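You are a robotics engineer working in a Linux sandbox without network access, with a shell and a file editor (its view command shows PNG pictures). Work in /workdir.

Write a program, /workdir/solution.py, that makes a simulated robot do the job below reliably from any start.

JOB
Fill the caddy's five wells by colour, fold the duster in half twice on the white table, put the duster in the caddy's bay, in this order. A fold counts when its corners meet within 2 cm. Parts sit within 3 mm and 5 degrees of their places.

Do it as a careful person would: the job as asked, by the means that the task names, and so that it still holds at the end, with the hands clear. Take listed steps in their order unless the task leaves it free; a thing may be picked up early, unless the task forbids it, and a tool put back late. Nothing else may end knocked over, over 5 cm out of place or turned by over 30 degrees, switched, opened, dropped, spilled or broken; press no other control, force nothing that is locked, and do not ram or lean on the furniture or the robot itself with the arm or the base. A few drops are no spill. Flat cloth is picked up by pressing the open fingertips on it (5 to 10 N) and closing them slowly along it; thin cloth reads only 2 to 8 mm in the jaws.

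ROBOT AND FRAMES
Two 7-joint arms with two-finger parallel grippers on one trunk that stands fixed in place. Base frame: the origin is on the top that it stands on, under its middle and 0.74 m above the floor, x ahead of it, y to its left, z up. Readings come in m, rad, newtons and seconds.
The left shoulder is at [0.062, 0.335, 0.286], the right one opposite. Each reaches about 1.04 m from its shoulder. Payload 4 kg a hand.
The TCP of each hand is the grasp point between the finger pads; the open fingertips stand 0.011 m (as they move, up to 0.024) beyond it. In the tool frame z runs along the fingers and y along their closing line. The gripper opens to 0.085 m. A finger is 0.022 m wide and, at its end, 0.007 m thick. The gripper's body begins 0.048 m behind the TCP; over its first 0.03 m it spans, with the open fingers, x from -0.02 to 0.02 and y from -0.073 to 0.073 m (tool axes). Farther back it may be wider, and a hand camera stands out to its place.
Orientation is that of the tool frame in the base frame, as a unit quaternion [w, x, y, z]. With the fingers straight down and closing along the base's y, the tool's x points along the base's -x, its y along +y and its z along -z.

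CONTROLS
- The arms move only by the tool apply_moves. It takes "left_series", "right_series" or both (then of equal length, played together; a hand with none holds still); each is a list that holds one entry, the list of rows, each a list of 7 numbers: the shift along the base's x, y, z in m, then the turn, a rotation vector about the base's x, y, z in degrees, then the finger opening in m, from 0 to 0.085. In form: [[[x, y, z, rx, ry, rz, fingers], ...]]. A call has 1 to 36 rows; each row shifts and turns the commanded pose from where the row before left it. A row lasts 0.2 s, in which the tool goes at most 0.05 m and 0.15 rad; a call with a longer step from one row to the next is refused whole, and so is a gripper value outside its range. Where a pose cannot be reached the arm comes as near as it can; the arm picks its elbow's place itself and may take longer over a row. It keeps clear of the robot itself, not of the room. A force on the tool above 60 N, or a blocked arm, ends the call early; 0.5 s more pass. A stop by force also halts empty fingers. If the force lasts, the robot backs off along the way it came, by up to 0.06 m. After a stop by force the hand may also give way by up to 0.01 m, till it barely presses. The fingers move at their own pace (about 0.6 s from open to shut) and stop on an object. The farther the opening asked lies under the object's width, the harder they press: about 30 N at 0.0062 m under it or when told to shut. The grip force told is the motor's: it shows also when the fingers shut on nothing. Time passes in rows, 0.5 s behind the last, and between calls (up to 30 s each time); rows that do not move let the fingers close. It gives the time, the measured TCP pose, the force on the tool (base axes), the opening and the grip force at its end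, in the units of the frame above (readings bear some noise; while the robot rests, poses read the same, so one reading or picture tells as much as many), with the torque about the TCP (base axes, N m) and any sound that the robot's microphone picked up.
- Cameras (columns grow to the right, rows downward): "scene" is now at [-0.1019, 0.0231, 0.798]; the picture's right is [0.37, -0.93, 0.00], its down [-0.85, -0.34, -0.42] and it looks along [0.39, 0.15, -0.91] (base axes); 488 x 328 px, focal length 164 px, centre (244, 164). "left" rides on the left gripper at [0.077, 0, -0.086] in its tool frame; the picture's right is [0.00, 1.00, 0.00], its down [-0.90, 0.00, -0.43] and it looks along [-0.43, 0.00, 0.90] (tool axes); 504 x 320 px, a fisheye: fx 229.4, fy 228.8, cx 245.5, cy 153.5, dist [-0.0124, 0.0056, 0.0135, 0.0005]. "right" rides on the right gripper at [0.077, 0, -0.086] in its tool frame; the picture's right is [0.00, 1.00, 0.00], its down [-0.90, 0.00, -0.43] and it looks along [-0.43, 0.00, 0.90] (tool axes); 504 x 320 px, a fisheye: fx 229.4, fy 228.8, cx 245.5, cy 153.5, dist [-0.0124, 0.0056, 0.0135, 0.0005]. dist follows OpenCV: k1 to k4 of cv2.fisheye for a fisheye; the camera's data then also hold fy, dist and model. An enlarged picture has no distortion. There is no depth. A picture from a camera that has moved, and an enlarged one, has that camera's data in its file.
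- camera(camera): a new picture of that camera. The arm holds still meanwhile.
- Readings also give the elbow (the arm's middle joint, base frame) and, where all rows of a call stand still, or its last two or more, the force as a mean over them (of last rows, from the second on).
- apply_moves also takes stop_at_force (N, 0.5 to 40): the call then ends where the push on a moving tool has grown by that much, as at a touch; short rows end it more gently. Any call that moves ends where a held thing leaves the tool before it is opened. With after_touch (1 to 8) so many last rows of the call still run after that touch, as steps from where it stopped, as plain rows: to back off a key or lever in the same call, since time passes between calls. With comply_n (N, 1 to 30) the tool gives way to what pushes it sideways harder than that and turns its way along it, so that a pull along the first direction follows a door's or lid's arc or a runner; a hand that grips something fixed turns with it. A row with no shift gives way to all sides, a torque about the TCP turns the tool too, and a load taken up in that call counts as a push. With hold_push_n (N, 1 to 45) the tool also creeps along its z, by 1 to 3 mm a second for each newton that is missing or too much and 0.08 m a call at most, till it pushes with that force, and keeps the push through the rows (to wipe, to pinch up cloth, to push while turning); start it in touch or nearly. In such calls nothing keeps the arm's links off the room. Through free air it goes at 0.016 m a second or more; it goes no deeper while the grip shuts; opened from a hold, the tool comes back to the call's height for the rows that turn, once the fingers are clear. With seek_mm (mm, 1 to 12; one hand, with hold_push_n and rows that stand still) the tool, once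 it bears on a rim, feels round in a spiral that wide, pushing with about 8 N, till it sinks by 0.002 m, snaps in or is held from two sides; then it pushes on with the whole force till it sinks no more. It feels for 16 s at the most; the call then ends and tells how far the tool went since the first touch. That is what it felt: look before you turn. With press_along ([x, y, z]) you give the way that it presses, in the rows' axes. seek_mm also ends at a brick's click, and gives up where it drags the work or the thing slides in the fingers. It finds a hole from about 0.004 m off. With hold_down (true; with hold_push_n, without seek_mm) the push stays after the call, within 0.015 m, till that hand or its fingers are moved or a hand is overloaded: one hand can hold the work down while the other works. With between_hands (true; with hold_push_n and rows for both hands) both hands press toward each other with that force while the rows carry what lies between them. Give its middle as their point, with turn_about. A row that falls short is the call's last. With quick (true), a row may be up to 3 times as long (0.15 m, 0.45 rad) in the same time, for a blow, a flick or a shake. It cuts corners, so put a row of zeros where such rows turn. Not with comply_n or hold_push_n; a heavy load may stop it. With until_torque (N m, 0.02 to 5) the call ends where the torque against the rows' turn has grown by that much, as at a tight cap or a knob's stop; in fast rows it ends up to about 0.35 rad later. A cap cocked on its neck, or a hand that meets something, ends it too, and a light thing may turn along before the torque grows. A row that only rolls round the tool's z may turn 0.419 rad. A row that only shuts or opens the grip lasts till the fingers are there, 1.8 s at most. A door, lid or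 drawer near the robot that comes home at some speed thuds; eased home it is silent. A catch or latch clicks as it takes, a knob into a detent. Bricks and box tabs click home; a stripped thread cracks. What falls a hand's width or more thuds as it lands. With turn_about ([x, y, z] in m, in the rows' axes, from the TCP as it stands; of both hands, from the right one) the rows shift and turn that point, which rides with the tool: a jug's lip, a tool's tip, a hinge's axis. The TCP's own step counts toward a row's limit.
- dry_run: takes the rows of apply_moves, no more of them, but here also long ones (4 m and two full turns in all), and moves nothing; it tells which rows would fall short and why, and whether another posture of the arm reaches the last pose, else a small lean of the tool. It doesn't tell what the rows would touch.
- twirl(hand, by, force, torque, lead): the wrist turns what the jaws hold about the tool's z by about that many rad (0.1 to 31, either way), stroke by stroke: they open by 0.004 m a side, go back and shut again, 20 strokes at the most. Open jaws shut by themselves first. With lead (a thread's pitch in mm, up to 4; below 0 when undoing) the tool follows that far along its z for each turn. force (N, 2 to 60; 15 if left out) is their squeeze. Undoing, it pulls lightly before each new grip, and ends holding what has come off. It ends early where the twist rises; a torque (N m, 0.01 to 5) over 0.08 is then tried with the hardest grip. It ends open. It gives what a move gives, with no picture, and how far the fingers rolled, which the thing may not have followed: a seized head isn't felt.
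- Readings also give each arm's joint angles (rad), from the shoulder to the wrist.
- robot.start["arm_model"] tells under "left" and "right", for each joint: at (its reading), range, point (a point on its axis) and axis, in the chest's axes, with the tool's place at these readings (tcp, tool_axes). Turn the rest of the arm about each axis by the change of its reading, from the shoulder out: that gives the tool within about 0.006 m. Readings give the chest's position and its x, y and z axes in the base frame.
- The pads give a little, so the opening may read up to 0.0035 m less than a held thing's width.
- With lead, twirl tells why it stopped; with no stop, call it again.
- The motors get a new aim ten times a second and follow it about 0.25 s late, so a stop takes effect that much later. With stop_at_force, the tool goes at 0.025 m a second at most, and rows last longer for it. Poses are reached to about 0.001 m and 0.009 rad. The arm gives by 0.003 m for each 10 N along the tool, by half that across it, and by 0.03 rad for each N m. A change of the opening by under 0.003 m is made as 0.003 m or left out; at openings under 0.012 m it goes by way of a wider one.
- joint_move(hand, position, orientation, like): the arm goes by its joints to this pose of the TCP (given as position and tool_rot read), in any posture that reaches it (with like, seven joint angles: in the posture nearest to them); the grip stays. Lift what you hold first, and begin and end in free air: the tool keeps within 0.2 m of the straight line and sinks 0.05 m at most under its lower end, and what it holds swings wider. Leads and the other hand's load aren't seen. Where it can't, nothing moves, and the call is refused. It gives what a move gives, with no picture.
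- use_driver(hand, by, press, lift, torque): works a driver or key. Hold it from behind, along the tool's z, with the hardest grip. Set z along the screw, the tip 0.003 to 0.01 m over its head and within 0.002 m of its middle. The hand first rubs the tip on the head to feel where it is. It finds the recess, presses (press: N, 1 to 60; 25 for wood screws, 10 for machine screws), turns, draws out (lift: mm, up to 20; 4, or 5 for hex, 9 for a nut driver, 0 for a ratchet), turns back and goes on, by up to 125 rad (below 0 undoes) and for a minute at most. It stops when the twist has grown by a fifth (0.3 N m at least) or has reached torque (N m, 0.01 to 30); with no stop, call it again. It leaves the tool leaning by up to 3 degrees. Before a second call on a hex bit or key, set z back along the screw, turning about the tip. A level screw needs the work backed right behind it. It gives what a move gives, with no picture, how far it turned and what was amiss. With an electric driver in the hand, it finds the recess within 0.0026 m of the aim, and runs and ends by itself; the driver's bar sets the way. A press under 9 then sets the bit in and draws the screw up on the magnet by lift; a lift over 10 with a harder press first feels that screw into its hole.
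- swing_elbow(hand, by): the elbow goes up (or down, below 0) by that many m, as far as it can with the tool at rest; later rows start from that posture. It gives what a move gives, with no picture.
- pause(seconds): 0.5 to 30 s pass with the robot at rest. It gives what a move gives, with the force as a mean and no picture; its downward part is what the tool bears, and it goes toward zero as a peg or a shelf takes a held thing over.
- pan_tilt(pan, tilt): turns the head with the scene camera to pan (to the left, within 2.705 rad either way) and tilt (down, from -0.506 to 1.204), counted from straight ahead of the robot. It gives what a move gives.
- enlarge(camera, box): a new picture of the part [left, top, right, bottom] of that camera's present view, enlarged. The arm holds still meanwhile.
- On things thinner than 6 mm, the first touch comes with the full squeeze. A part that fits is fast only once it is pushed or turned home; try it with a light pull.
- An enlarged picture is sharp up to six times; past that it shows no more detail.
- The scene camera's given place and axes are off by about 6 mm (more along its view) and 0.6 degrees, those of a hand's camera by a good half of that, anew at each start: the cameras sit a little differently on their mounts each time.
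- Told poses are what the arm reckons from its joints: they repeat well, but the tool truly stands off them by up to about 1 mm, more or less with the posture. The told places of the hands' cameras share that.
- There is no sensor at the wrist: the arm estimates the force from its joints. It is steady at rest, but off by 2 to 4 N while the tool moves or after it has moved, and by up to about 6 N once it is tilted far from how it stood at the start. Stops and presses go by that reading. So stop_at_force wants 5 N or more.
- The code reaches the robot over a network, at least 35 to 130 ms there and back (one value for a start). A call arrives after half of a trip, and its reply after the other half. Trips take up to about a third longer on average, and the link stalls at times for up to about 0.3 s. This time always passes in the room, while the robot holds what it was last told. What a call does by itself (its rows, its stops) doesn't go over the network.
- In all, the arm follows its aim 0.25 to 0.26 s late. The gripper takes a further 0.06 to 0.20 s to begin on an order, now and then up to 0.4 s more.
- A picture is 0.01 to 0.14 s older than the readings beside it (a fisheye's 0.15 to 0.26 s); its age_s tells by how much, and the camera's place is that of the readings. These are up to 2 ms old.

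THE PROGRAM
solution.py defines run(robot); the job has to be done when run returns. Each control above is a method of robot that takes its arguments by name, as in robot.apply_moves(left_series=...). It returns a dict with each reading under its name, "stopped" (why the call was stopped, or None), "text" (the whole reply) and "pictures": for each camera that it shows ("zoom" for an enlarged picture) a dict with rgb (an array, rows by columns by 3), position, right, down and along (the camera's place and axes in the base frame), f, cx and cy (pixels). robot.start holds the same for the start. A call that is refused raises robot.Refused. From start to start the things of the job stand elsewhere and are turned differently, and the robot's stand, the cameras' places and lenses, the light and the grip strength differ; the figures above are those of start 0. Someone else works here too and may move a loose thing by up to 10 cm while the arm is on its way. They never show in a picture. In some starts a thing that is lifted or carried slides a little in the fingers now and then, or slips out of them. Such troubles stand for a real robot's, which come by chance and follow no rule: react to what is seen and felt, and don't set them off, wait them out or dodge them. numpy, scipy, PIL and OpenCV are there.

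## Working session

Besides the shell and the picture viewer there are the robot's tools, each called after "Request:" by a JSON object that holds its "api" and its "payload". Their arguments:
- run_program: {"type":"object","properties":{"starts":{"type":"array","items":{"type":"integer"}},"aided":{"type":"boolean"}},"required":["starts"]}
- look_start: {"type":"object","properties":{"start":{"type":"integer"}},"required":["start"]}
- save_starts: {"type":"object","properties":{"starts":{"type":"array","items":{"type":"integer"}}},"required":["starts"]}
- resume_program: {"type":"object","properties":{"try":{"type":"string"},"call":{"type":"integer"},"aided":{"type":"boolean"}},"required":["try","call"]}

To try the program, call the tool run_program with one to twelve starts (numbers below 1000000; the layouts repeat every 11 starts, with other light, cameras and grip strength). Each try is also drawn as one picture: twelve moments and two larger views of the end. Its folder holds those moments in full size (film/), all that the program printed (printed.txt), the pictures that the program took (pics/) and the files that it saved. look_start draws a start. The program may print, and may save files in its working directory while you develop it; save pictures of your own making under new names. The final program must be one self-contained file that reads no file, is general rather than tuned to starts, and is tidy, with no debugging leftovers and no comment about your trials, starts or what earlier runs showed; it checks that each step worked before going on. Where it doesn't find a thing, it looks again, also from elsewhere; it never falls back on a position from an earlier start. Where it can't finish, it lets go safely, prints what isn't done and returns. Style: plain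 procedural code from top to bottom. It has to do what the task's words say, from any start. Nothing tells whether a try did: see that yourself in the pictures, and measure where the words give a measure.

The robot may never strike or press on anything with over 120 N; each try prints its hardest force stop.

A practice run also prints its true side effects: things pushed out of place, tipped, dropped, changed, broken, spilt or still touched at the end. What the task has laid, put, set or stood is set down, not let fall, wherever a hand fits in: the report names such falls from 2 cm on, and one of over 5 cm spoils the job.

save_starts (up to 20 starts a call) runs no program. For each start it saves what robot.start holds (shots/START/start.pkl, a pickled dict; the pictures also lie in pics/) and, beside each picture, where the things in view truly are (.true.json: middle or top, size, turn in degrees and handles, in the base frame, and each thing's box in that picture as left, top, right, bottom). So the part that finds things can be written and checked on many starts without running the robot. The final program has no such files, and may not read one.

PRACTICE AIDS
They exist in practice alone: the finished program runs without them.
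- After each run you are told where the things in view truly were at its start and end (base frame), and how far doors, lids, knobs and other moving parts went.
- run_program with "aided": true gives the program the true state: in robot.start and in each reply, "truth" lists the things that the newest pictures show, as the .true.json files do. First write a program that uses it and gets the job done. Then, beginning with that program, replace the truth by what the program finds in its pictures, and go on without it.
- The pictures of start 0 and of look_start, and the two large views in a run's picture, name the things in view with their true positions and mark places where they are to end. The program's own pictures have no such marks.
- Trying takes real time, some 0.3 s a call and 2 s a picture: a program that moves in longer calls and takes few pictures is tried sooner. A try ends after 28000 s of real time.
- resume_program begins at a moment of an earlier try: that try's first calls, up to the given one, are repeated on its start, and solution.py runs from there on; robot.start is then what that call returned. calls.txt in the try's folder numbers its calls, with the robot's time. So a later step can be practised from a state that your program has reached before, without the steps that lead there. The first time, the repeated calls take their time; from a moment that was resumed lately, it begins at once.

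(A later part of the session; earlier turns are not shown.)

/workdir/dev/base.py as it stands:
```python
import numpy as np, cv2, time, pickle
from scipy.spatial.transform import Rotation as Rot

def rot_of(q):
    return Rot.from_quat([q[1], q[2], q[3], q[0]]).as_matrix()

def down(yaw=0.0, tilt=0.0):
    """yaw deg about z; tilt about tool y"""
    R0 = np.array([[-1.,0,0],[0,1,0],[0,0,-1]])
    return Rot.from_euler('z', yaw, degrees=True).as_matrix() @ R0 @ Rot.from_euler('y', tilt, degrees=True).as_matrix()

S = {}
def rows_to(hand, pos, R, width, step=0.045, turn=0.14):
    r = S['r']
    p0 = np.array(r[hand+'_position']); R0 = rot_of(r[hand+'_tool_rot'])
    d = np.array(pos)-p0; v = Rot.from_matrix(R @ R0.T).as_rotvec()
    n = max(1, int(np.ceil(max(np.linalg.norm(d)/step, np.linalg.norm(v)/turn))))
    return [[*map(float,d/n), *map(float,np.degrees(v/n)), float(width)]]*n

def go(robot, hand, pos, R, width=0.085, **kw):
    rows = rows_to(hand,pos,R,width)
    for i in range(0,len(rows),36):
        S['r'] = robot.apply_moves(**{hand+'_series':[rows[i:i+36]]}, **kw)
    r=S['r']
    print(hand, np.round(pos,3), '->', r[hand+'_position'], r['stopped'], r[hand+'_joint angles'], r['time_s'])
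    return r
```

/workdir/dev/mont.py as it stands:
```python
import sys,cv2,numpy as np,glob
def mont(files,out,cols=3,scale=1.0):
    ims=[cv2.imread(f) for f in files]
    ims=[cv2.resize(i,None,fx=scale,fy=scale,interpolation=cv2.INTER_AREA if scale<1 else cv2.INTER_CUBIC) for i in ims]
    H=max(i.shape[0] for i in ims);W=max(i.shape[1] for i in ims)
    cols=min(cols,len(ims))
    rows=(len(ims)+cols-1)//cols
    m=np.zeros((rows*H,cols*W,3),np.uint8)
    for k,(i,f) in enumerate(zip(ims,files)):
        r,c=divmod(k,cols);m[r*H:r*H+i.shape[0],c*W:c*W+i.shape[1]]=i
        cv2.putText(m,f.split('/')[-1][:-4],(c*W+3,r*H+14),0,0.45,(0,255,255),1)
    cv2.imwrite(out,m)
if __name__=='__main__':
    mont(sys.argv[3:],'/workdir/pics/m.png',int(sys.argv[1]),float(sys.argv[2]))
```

View /workdir/pics/m.png

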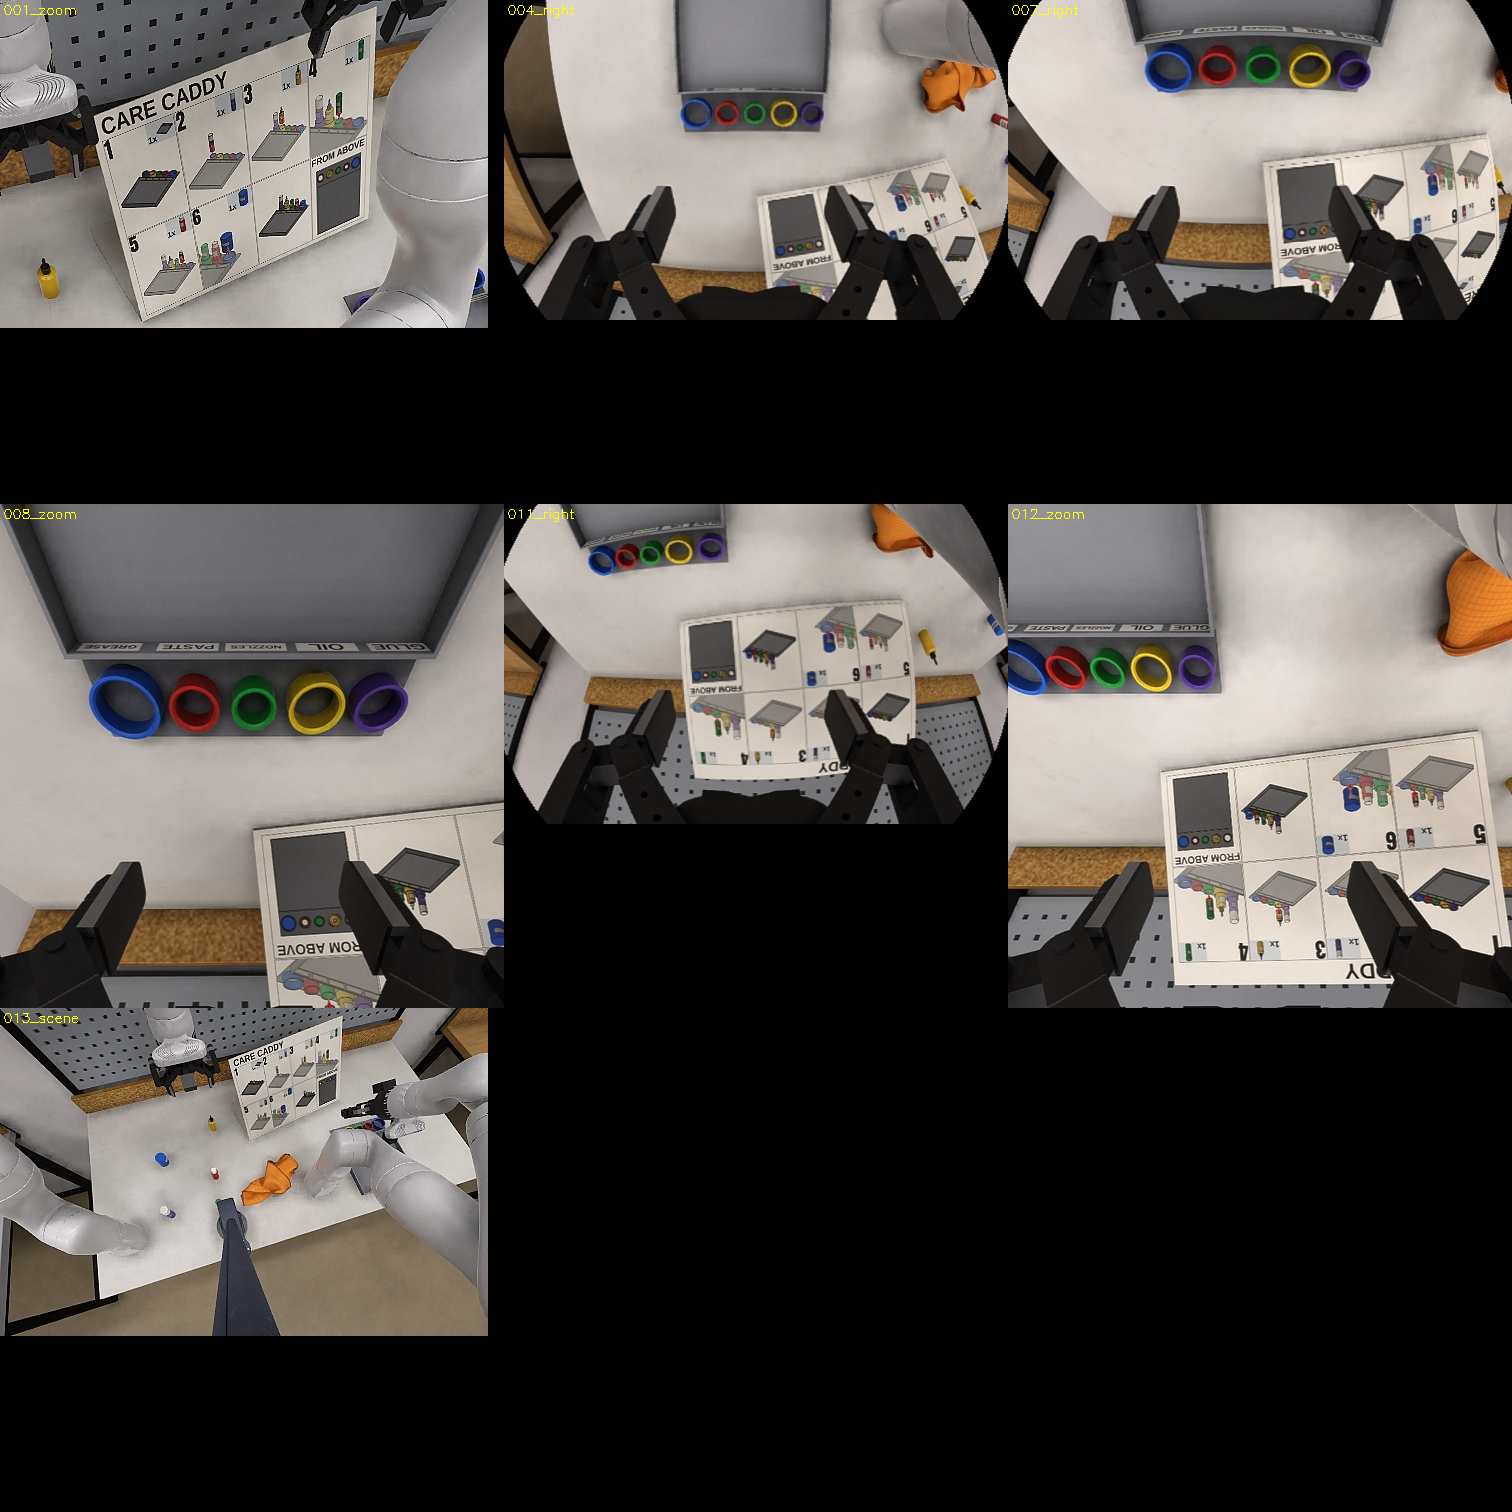

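```bash
cd /workdir; cat > dev/e1.py <<'EOF'
def run(robot):
    S['r']=robot.start
    r=robot.enlarge(camera='scene', box=[205,143,286,197])
    r=robot.enlarge(camera='scene', box=[255,140,345,215])
    r=go(robot,'left',[0.35,0.55,0.3],down(0))
    r=go(robot,'right',[0.25,0.13,0.15],down(0,15))
    r=robot.camera(camera='right')
    r=robot.enlarge(camera='right', box=[140,20,380,200])
    r=go(robot,'right',[0.35,-0.05,0.25],down(0,15))
    r=go(robot,'right',[0.3,-0.05,0.2],down(0,50))
    r=robot.camera(camera='right')
    r=robot.enlarge(camera='right', box=[100,0,400,200])
    print([t for t in r['truth']])
    r=robot.pan_tilt(pan=0,tilt=1.204)
    r=robot.camera(camera='scene')
EOF
cat dev/base.py dev/e1.py > solution.py
```

```text
(no output)
```

Request:
{"api": "run_program", "payload": {"starts": [0], "aided": true}}

```text
start 0: the program ran to its end; ended at 9 s after 12 calls; force stops 0; side effects: none; picture: runs/004_start0/film.png
truly, at the start (base frame, m): glue stick middle [0.2, -0.156, 0.046], turned 148.0 degrees; oil bottle middle [0.321, -0.166, 0.044], turned 172.0 degrees; nozzle tube middle [0.341, 0.064, 0.031], turned -173.0 degrees; paste bottle middle [0.297, 0.059, 0.035], turned 175.0 degrees; grease pot middle [0.155, -0.233, 0.025], turned 61.0 degrees; duster middle [0.21, 0.152, 0.023], its own corners [[0.247, 0.157, 0.001], [0.182, 0.23, 0.001], [0.243, 0.175, 0.001], [0.152, 0.025, 0.001]], 18% lying open; white table top [0.09, 0.2, 0.0], turned -90.0 degrees; caddy's bay top [0.273, 0.525, 0.004], turned -90.0 degrees; care caddy middle [0.24, 0.525, 0.011], turned 90.0 degrees
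truly, at the end (base frame, m): glue stick middle [0.2, -0.156, 0.046], turned 148.0 degrees; oil bottle middle [0.321, -0.166, 0.044], turned 172.0 degrees; nozzle tube middle [0.341, 0.064, 0.031], turned -173.0 degrees; paste bottle middle [0.297, 0.059, 0.035], turned 175.0 degrees; grease pot middle [0.155, -0.233, 0.025], turned 61.0 degrees; duster middle [0.21, 0.152, 0.023], its own corners [[0.247, 0.157, 0.001], [0.182, 0.23, 0.001], [0.243, 0.175, 0.001], [0.152, 0.025, 0.001]], 18% lying open; white table top [0.09, 0.2, 0.0], turned -90.0 degrees; caddy's bay top [0.273, 0.525, 0.004], turned -90.0 degrees; care caddy middle [0.24, 0.525, 0.011], turned 90.0 degrees
left [0.35 0.55 0.3 ] -> [0.3499, 0.5508, 0.2998] None [0.141, 0.199, 0.969, 1.742, -0.173, 1.292, -2.274] 1.2
right [0.25 0.13 0.15] -> [0.2491, 0.1305, 0.1498] None [0.962, 0.691, -0.138, 1.429, -0.15, 1.161, 2.136] 3.0
right [ 0.35 -0.05  0.25] -> [0.3506, -0.0507, 0.2509] None [0.576, 0.426, -0.096, 1.538, -0.126, 1.384, 2.51] 5.1
right [ 0.3  -0.05  0.2 ] -> [0.3, -0.05, 0.1997] None [0.443, 0.799, -0.152, 1.401, -0.339, 1.705, 2.639] 6.7
[{'name': 'glue stick', 'centre': [0.2, -0.156, 0.046], 'size': [0.025, 0.025, 0.092], 'yaw': 148.0, 'tilt': 0, 'foot_top_z': [0.0, 0.092]}, {'name': 'oil bottle', 'centre': [0.321, -0.166, 0.044], 'size': [0.028, 0.028, 0.088], 'yaw': 172.0, 'tilt': 0, 'foot_top_z': [0.0, 0.088]}, {'name': 'nozzle tube', 'centre': [0.341, 0.064, 0.031], 'size': [0.022, 0.022, 0.062], 'yaw': -173.0, 'tilt': 0, 'foot_top_z': [0.0, 0.062]}, {'name': 'paste bottle', 'centre': [0.297, 0.059, 0.035], 'size': [0.024, 0.024, 0.07], 'yaw': 175.0, 'tilt': 0, 'foot_top_z': [0.0, 0.07]}, {'name': 'grease pot', 'centre': [0.155, -0.233, 0.025], 'size': [0.037, 0.037, 0.05], 'yaw':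 61.0, 'tilt': 0, 'foot_top_z': [0.0, 0.05]}, {'name': 'duster', 'centre': [0.21, 0.152, 0.023], 'corners': [[0.233, 0.238, 0.026], [0.171, 0.238, 0.02], [0.152, 0.025, 0.001], [0.188, 0.008, 0.015]], 'top_z': 0.061, 'own_corners': [[0.247, 0.157, 0.001], [0.182, 0.23, 0.001], [0.243, 0.175, 0.001], [0.152, 0.025, 0.001]], 'lies_open': 0.18}, {'name': 'white table', 'top': [0.09, 0.2, 0.0], 'size': [1.38, 0.68], 'yaw': -90.0}, {'name': "caddy's bay", 'top': [0.273, 0.525, 0.004], 'size': [0.206, 0.2], 'yaw': -90.0}, {'name': 'care caddy', 'centre': [0.24, 0.525, 0.011], 'size': [0.216, 0.276, 0.022], 'yaw': 90.0, 'tilt': 0, 'foot_top_z': [0.0, 0.022]}]
```

```bash
cd /workdir; d=$(ls -d runs/*|tail -1); python3 dev/mont.py 3 1 $(ls $d/pics/*.png | grep -v 000_) $d/film/$(ls $d/film | tail -1); ls $d/film
```

```text
00_0s.png
01_0s.png
02_5s.png
03_5s.png
04_5s.png
05_5s.png
06_9s.png
07_9s.png
08_9s.png
09_9s.png
10_9s.png
11_9s.png
```

View /workdir/pics/m.png

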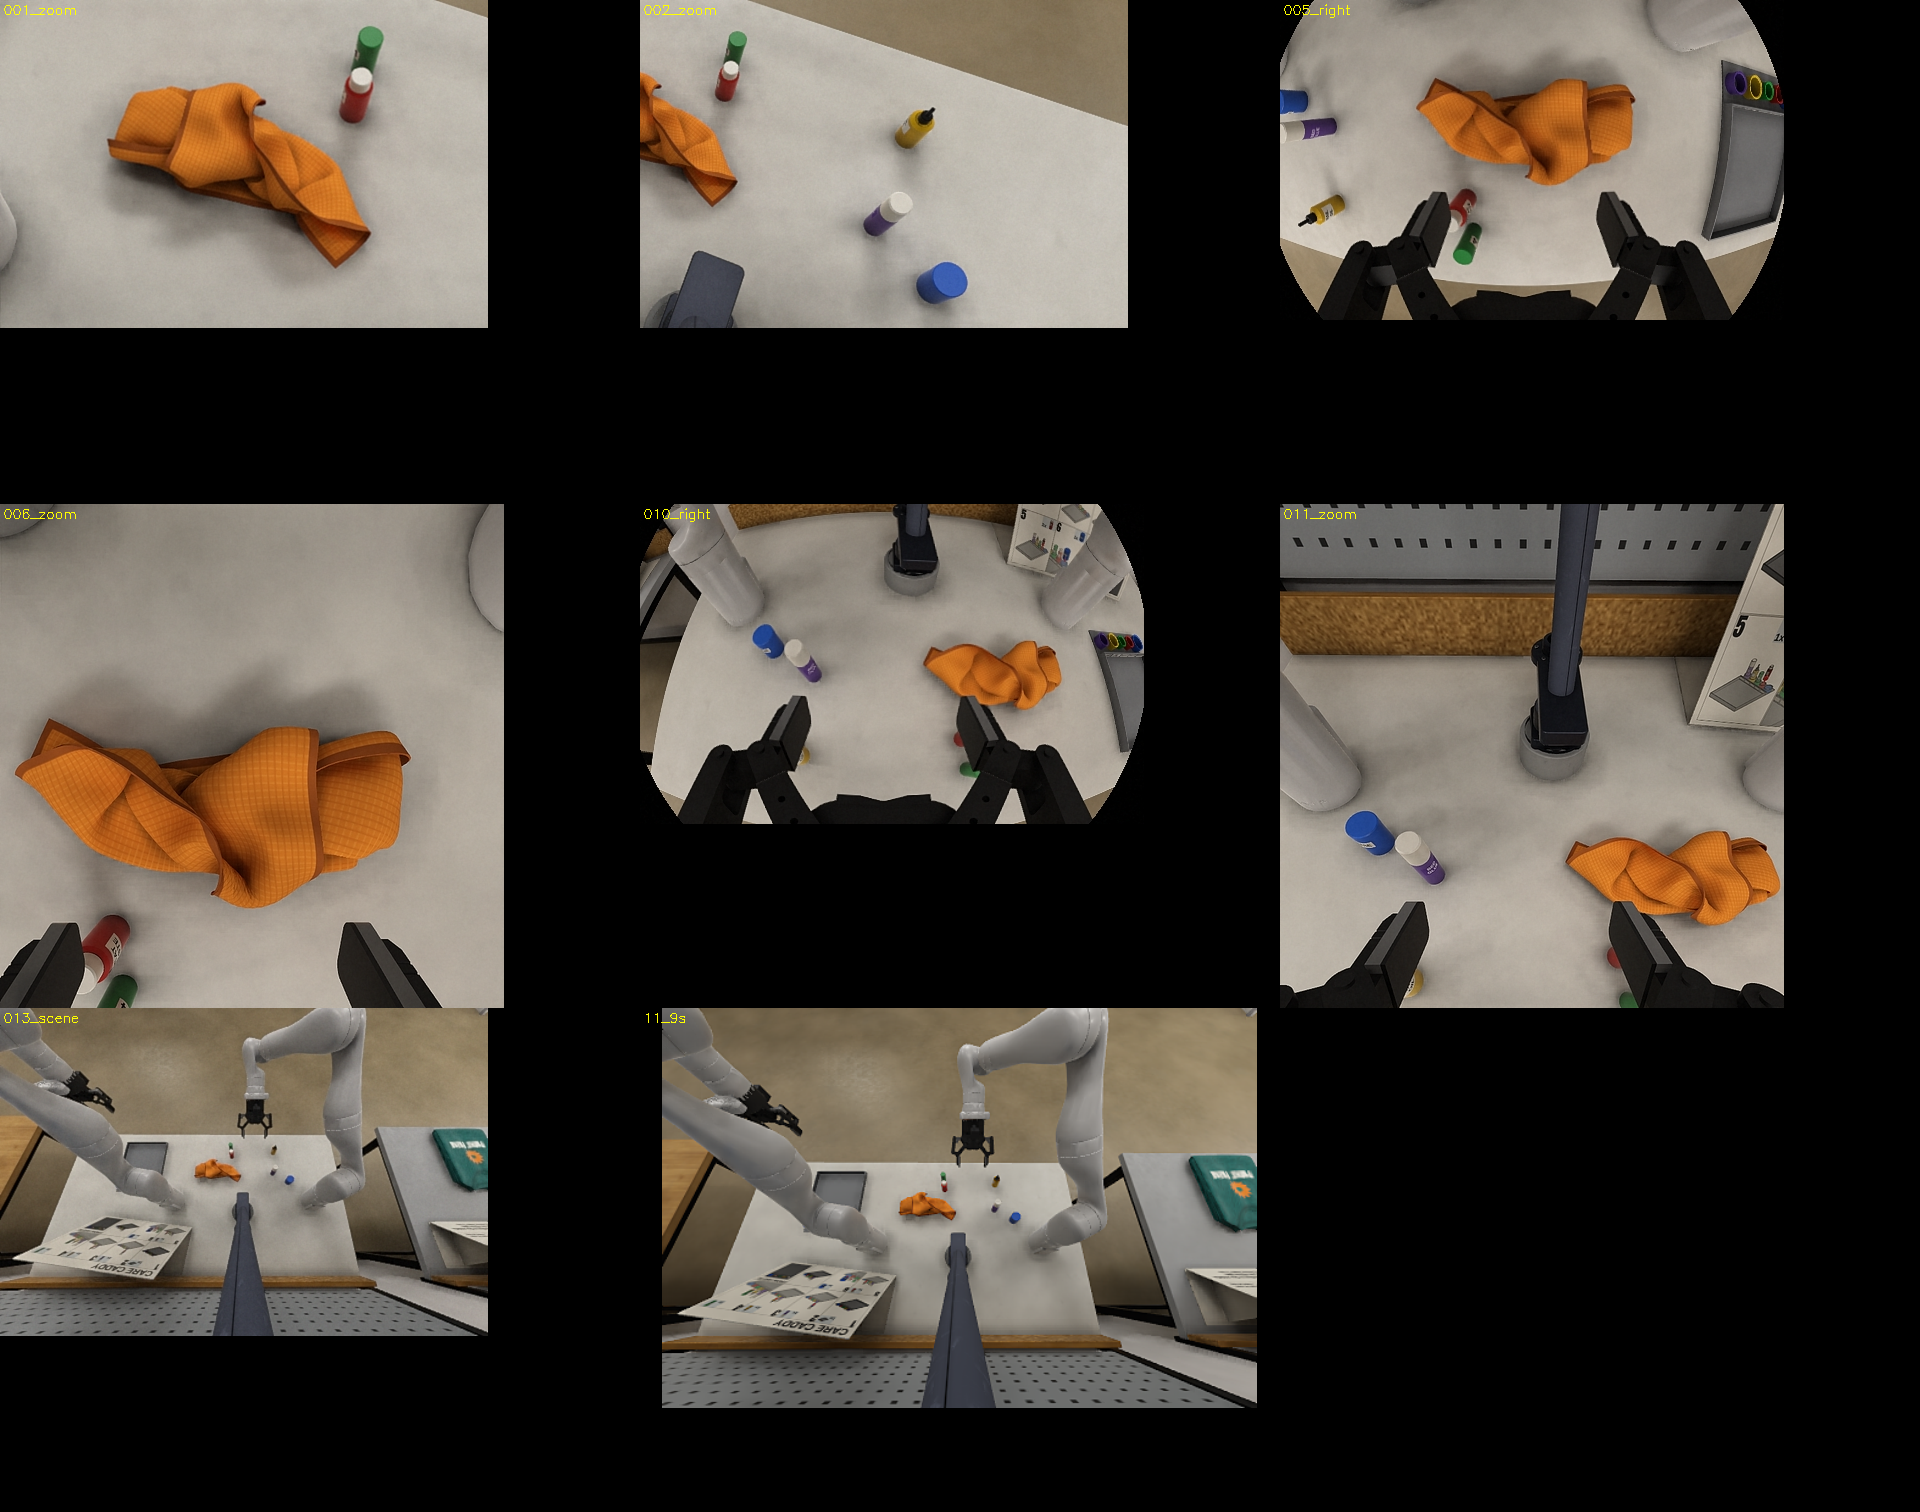

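```bash
cd /workdir; cat >> dev/base.py <<'EOF'

def duster(r):
    for t in r.get('truth',[]):
        if t['name']=='duster': return {k:t[k] for k in ('own_corners','lies_open','top_z')}

def mv(robot, hand, rows, **kw):
    t=time.time()
    S['r']=r=robot.apply_moves(**{hand+'_series':[[[float(x) for x in row] for row in rows]]}, **kw)
    print('  mv',hand,r[hand+'_position'],r[hand+'_force'],r[hand+'_width'],r[hand+'_grip_force'],r['stopped'],r['time_s'],'wall %.1f'%(time.time()-t))
    return r

def pinch(robot, hand, xy, R, w=0.04, z0=0.04):
    go(robot,hand,[xy[0],xy[1],0.12],R,w)
    go(robot,hand,[xy[0],xy[1],z0],R,w)
    mv(robot,hand,[[0,0,-0.005,0,0,0,w]]*8,stop_at_force=5)
    r=mv(robot,hand,[[0,0,0,0,0,0,w]]*2+[[0,0,0,0,0,0,x] for x in np.linspace(w,0,10)]+[[0,0,0,0,0,0,0]]*2,hold_push_n=7)
    print(r['text'].split('\n')[-3:], [l for l in r['text'].split('\n') if ':' not in l])
    return r
EOF
cat > dev/e1.py <<'EOF'
def run(robot):
    S['r']=robot.start
    print(duster(robot.start))
    c=np.array(duster(robot.start)['own_corners'][3])
    r=robot.enlarge(camera='scene', box=[205,113,295,173])
    go(robot,'left',[0.4,0.45,0.3],down(0))
    pinch(robot,'right',c[:2]+[0.008,0.008],down(0))
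    r=robot.camera(camera='right');print(duster(r))
    go(robot,'right',[c[0]+0.03,c[1]+0.03,0.15],down(0),0)
    r=robot.camera(camera='right');print(duster(r))
    go(robot,'right',[0.3,0.1,0.55],down(0),0)
    r=robot.camera(camera='right');print(duster(r), r['right_width'])
    S['r']=r=robot.pause(seconds=2)
    r=robot.camera(camera='scene');print(duster(r))
    go(robot,'left',[0.4,0.36,0.33],down(-110,-60))
    r=robot.camera(camera='left');print(duster(r))
EOF
cat dev/base.py dev/e1.py > solution.py
```

```text
(no output)
```

Request:
{"api": "run_program", "payload": {"starts": [1], "aided": true}}

```text
start 1: the program crashed; ended at 18 s after 11 calls; force stops 0; side effects: ck cloth is still touched; picture: runs/005_start1/film.png
truly, at the start (base frame, m): glue stick middle [0.164, -0.013, 0.046], turned -62.0 degrees; oil bottle middle [0.273, -0.199, 0.044], turned -73.0 degrees; nozzle tube middle [0.386, 0.027, 0.031], turned 91.0 degrees; paste bottle middle [0.239, -0.145, 0.035], turned 139.0 degrees; grease pot middle [0.345, -0.156, 0.025], turned 98.0 degrees; duster middle [0.313, 0.157, 0.023], its own corners [[0.365, 0.163, 0.001], [0.3, 0.26, 0.001], [0.365, 0.179, 0.041], [0.243, 0.056, 0.001]], 20% lying open; white table top [0.14, 0.2, 0.0], turned -90.0 degrees; caddy's bay top [0.322, 0.525, 0.004], turned -90.0 degrees; care caddy middle [0.29, 0.525, 0.011], turned 90.0 degrees
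truly, at the end (base frame, m): glue stick middle [0.164, -0.013, 0.046], turned -62.0 degrees; oil bottle middle [0.273, -0.199, 0.044], turned -73.0 degrees; nozzle tube middle [0.386, 0.027, 0.031], turned 91.0 degrees; paste bottle middle [0.239, -0.145, 0.035], turned 139.0 degrees; grease pot middle [0.345, -0.156, 0.025], turned 98.0 degrees; duster middle [0.318, 0.103, 0.301], its own corners [[0.296, 0.087, 0.185], [0.277, 0.144, 0.115], [0.274, 0.096, 0.263], [0.285, 0.096, 0.456]], 12% lying open; white table top [0.14, 0.2, 0.0], turned -90.0 degrees; caddy's bay top [0.322, 0.525, 0.004], turned -90.0 degrees; care caddy middle [0.29, 0.525, 0.011], turned 90.0 degrees
{'own_corners': [[0.365, 0.163, 0.001], [0.3, 0.26, 0.001], [0.365, 0.179, 0.041], [0.243, 0.056, 0.001]], 'lies_open': 0.2, 'top_z': 0.081}
left [0.4  0.45 0.3 ] -> [0.3995, 0.4506, 0.2996] None [1.85, -0.918, 1.182, 1.756, 0.845, 1.756, 2.475] 1.4
right [0.251 0.064 0.12 ] -> [0.2508, 0.0634, 0.1199] None [1.061, 0.534, -0.08, 1.812, 0.061, 0.801, 1.965] 3.0
right [0.251 0.064 0.04 ] -> [0.2513, 0.0645, 0.0403] None [1.052, 0.686, -0.087, 1.878, 0.091, 0.579, 1.946] 4.1
  mv right [0.2511, 0.0645, 0.0257] [0.6, 0.8, 2.4] 0.0307 0.5 stopped in row 5 (right hand): the force on the tool changed by as much as was asked; the commanded pose now lies on the row's line, as far along as the tool got 5.8 wall 6.0
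  mv right [0.2516, 0.065, 0.0264] [0.6, 1.2, 6.9] 0.0032 5.3 None 14.4 wall 27.0
['chest position: [0.0, -0.0002, 0.2858]', 'chest axes: [[1.0, 0.0, 0.0001], [0.0, 1.0, 0.0], [-0.0001, 0.0, 1.0]]', 'head pan, tilt: [0.354, 1.201]'] []
{'own_corners': [[0.365, 0.163, 0.001], [0.3, 0.26, 0.001], [0.363, 0.174, 0.044], [0.241, 0.064, 0.003]], 'lies_open': 0.2, 'top_z': 0.075}
right [0.273 0.086 0.15 ] -> [0.2724, 0.0843, 0.1464] None [1.025, 0.546, -0.098, 1.677, 0.058, 0.925, 1.997] 15.6
{'own_corners': [[0.365, 0.163, 0.001], [0.3, 0.26, 0.001], [0.358, 0.174, 0.037], [0.261, 0.083, 0.115]], 'lies_open': 0.19, 'top_z': 0.136}
right [0.3  0.1  0.55] -> [0.2958, 0.0978, 0.4877] None [1.058, 0.525, -0.021, 0.559, 0.012, 2.058, 2.073] 18.1
Traceback (most recent call last):
  File "solution.py", line 56, in run
    r=robot.camera(camera='right');print(duster(r), r['right_width'])
                                                    ~^^^^^^^^^^^^^^^
KeyError: 'right_width'
```

```bash
cd /workdir; d=$(ls -d runs/*|tail -1); python3 dev/mont.py 3 1 $(ls $d/pics/*.png | grep -v 000_)
```

```text
(no output)
```

View /workdir/pics/m.png

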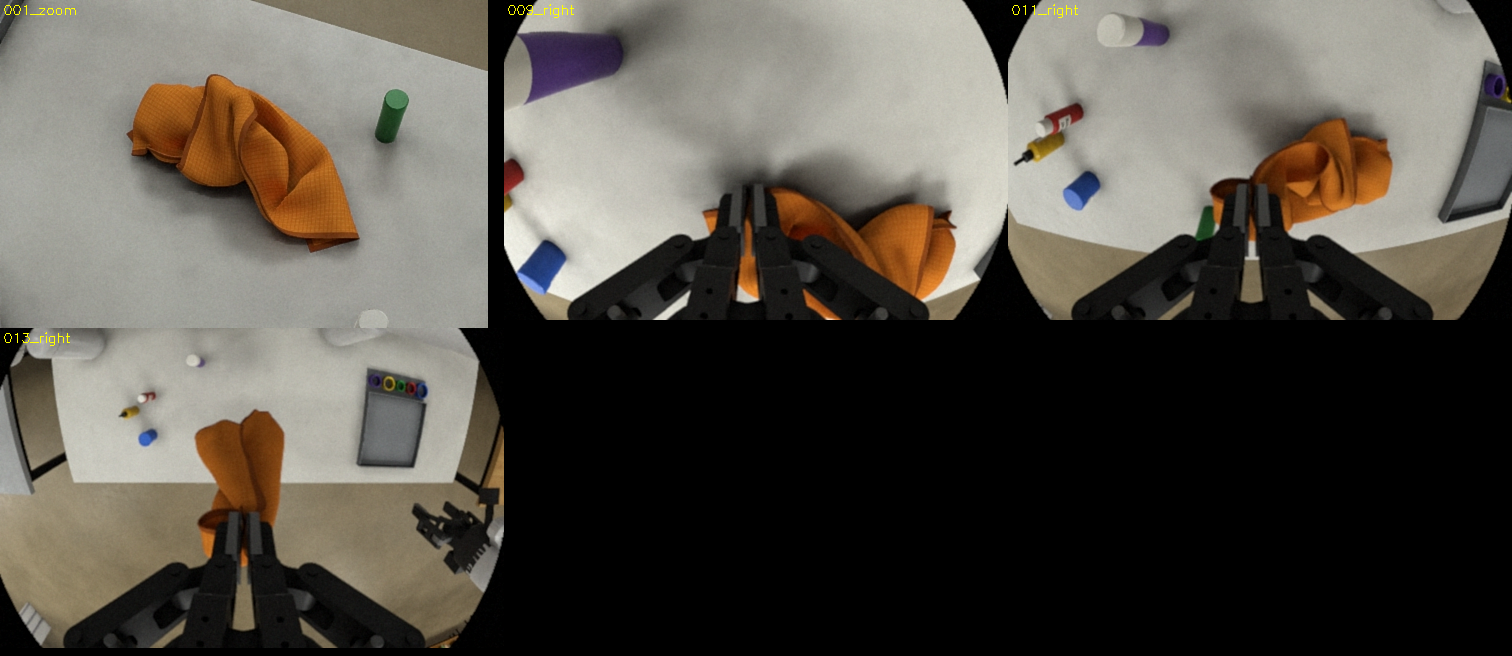

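```bash
cd /workdir; python3 -c "
import cv2; print(cv2.imread('runs/005_start1/film.png').shape)"; pip list 2>/dev/null; which gcc g++ cc
```

```text
(1000, 1280, 3)which: no gcc in (/usr/local/sbin:/usr/local/bin:/usr/sbin:/usr/bin:/sbin:/bin)
which: no g++ in (/usr/local/sbin:/usr/local/bin:/usr/sbin:/usr/bin:/sbin:/bin)
which: no cc in (/usr/local/sbin:/usr/local/bin:/usr/sbin:/usr/bin:/sbin:/bin)
```

View /workdir/runs/005_start1/film.png

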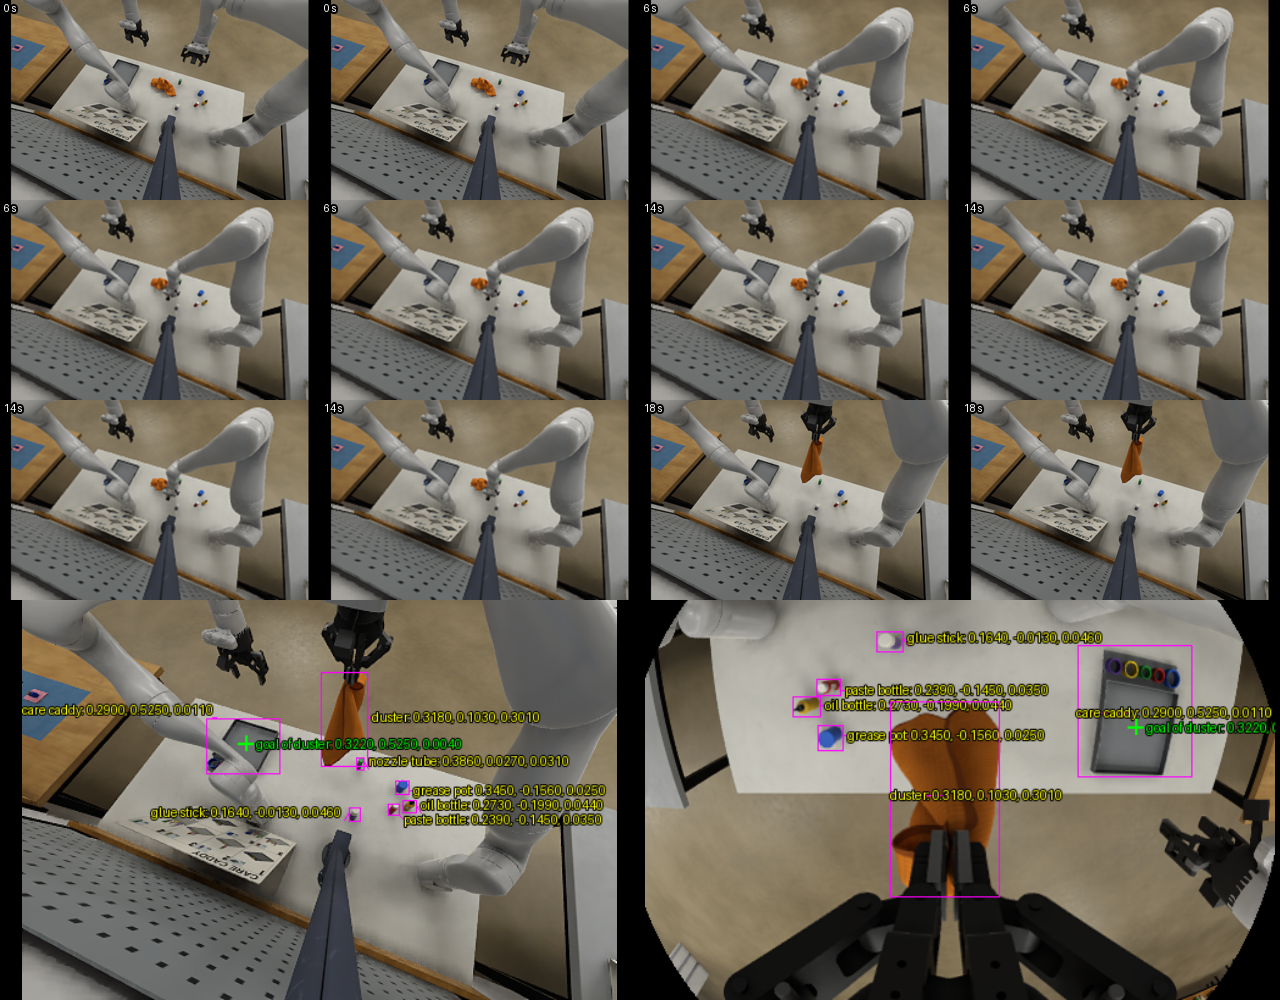

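```bash
mkdir -p /workdir/src; cd /workdir; cat > src/a_head.py <<'EOF'
"""Fill the caddy's wells by colour, spread and fold the duster, lay it in the caddy's bay."""
import itertools

import cv2
import numpy as np
from scipy import ndimage, optimize
from scipy.spatial.transform import Rotation

HANDS = ("left", "right")
OPEN = 0.085
UP = np.array([0.0, 0.0, 1.0])

# What the program knows at the moment: the robot, its last readings and what it has seen.
S = {}


class Stuck(Exception):
    """A step that cannot be finished."""


def unit(v):
    v = np.asarray(v, float)
    return v / (np.linalg.norm(v) + 1e-12)


def wrap(deg):
    return (deg + 180.0) % 360.0 - 180.0


def heading(v):
    return np.degrees(np.arctan2(v[1], v[0]))


def toward(deg):
    return np.array([np.cos(np.radians(deg)), np.sin(np.radians(deg))])


def at(xy, z):
    return np.array([xy[0], xy[1], z], float)


def other(hand):
    return HANDS[1 - HANDS.index(hand)]


EOF
cat > dev/kin.py <<'EOF'
import pickle, numpy as np
exec(open('/workdir/src/a_head.py').read())
def tool_axes(yaw, lean=0.0):
    """camera side faces heading yaw; the wrist leans toward the camera side by lean"""
    flip = np.diag([1.0, -1.0, -1.0])
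    return Rotation.from_euler("ZY", [yaw, lean], degrees=True).as_matrix() @ flip
def forward(hand, q):
    m = S["model"][hand]
    R, t = np.eye(3), np.zeros(3)
    points, axes = [], []
    for angle, point, axis in zip(np.asarray(q) - m["at"], m["point"], m["axis"]):
        points.append(R @ point + t); axes.append(R @ axis)
        k = np.array([[0, -axis[2], axis[1]], [axis[2], 0, -axis[0]], [-axis[1], axis[0], 0]])
        turn = np.eye(3) + np.sin(angle) * k + (1 - np.cos(angle)) * k @ k
        t = t + R @ (point - turn @ point); R = R @ turn
    return R @ m["tcp"] + t + S["chest"], R @ m["tool_axes"].T, np.array(points) + S["chest"], np.array(axes)
d=pickle.load(open('/workdir/shots/0/start.pkl','rb'))
S['model']={h:{k:np.array(v) for k,v in d['arm_model'][h].items()} for h in HANDS}; S['chest']=np.array(d['chest position'])
if __name__=='__main__':
    print(forward('right',[1.052, 0.686, -0.087, 1.878, 0.091, 0.579, 1.946])[:3])
    print(forward('right',[-0.691, 0.276, 0.935, 2.398, -0.937, 0.862, -0.794])[:3])
    print(tool_axes(180), tool_axes(90,30))
EOF
python3 dev/kin.py
cat > dev/e1.py <<'EOF'
def tool_axes(yaw, lean=0.0):
    flip = np.diag([1.0, -1.0, -1.0])
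    return Rot.from_euler("ZY", [yaw, lean], degrees=True).as_matrix() @ flip
def quat(R):
    q=Rot.from_matrix(R).as_quat(); return [float(q[3]),float(q[0]),float(q[1]),float(q[2])]
def run(robot):
    t0=time.time()
    S['r']=robot.start
    T={t['name']:t for t in robot.start['truth']}
    bay=np.array(T["caddy's bay"]['top']); s=np.sign(bay[1]); hand='left' if s>0 else 'right'
    wx=bay[0]-s*0.135
    print(robot.dry_run(**{hand+'_series':[[[-0.3,0,-0.1,0,0,90,0.085],[0,0,0,0,0,200,0.085]]]}))
    sh=np.array([0.062,0.335*s])
    p=np.array([wx+0.02,bay[1]+s*0.02,0.2])
    az=np.arctan2(p[1]-sh[1],p[0]-sh[0])
    r=robot.joint_move(hand=hand,position=[0.3,0.62*s,0.42],orientation=quat(tool_axes(90*s,15)),like=[-0.9,0.3,0,1.6,0,1.2,0])
    S['r']=r; print(r[hand+'_joint angles'],r['time_s'],time.time()-t0)
    r=go(robot,hand,p,tool_axes(90*s,15)); print(time.time()-t0)
    r=robot.camera(camera=hand); print(time.time()-t0)
    for y,z,l in ((0.0,0.11,20),(-0.085,0.11,30)):
        r=go(robot,hand,[wx,bay[1]+s*y,z],tool_axes(90*s,l)); print(time.time()-t0)
        r=robot.enlarge(camera=hand,box=[150,0,350,200]); print(time.time()-t0)
    r=go(robot,hand,[wx,bay[1]-s*0.085,0.06],tool_axes(90*s,30)); print(time.time()-t0)
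    r=robot.camera(camera='scene')
    print(r.keys(), time.time())
EOF
cat dev/base.py dev/e1.py > solution.py
```

```text
(array([0.25146264, 0.06392781, 0.0401105 ]), array([[-9.99993087e-01,  1.67973551e-04, -3.78822768e-03],
       [ 1.51388859e-04,  9.99990391e-01,  4.35437817e-03],
       [ 3.78872404e-03,  4.35349266e-03, -9.99983337e-01]]), array([[ 0.06      , -0.3299    ,  0.1576    ],
       [ 0.06469353, -0.33252122,  0.2859    ],
       [ 0.13633705, -0.21997958,  0.44875369],
       [ 0.19664228, -0.10153229,  0.6118999 ],
       [ 0.23204485,  0.00810218,  0.43810422],
       [ 0.25282812,  0.06249943,  0.34960425],
       [ 0.25199995,  0.06338049,  0.18210841]]))
(array([ 0.22068617, -0.58014255,  0.15068815]), array([[-0.90567805, -0.00435625,  0.42393387],
       [-0.00188615,  0.99997475,  0.00624647],
       [-0.42395697,  0.00485662, -0.9056692 ]]), array([[ 0.06      , -0.3299    ,  0.1576    ],
       [ 0.05661329, -0.33407495,  0.2859    ],
       [ 0.09668321, -0.37552934,  0.48837389],
       [ 0.14709235, -0.41223125,  0.68935911],
       [ 0.11086633, -0.52463963,  0.51751669],
       [ 0.08936908, -0.58178976,  0.43094345],
       [ 0.1604867 , -0.58095855,  0.27929322]]))
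[[-1.0000000e+00  1.2246468e-16  0.0000000e+00]
 [ 1.2246468e-16  1.0000000e+00  0.0000000e+00]
 [ 0.0000000e+00  0.0000000e+00 -1.0000000e+00]] [[ 1.11022302e-16  1.00000000e+00 -1.11022302e-16]
 [ 8.66025404e-01 -1.11022302e-16 -5.00000000e-01]
 [-5.00000000e-01  0.00000000e+00 -8.66025404e-01]]
```

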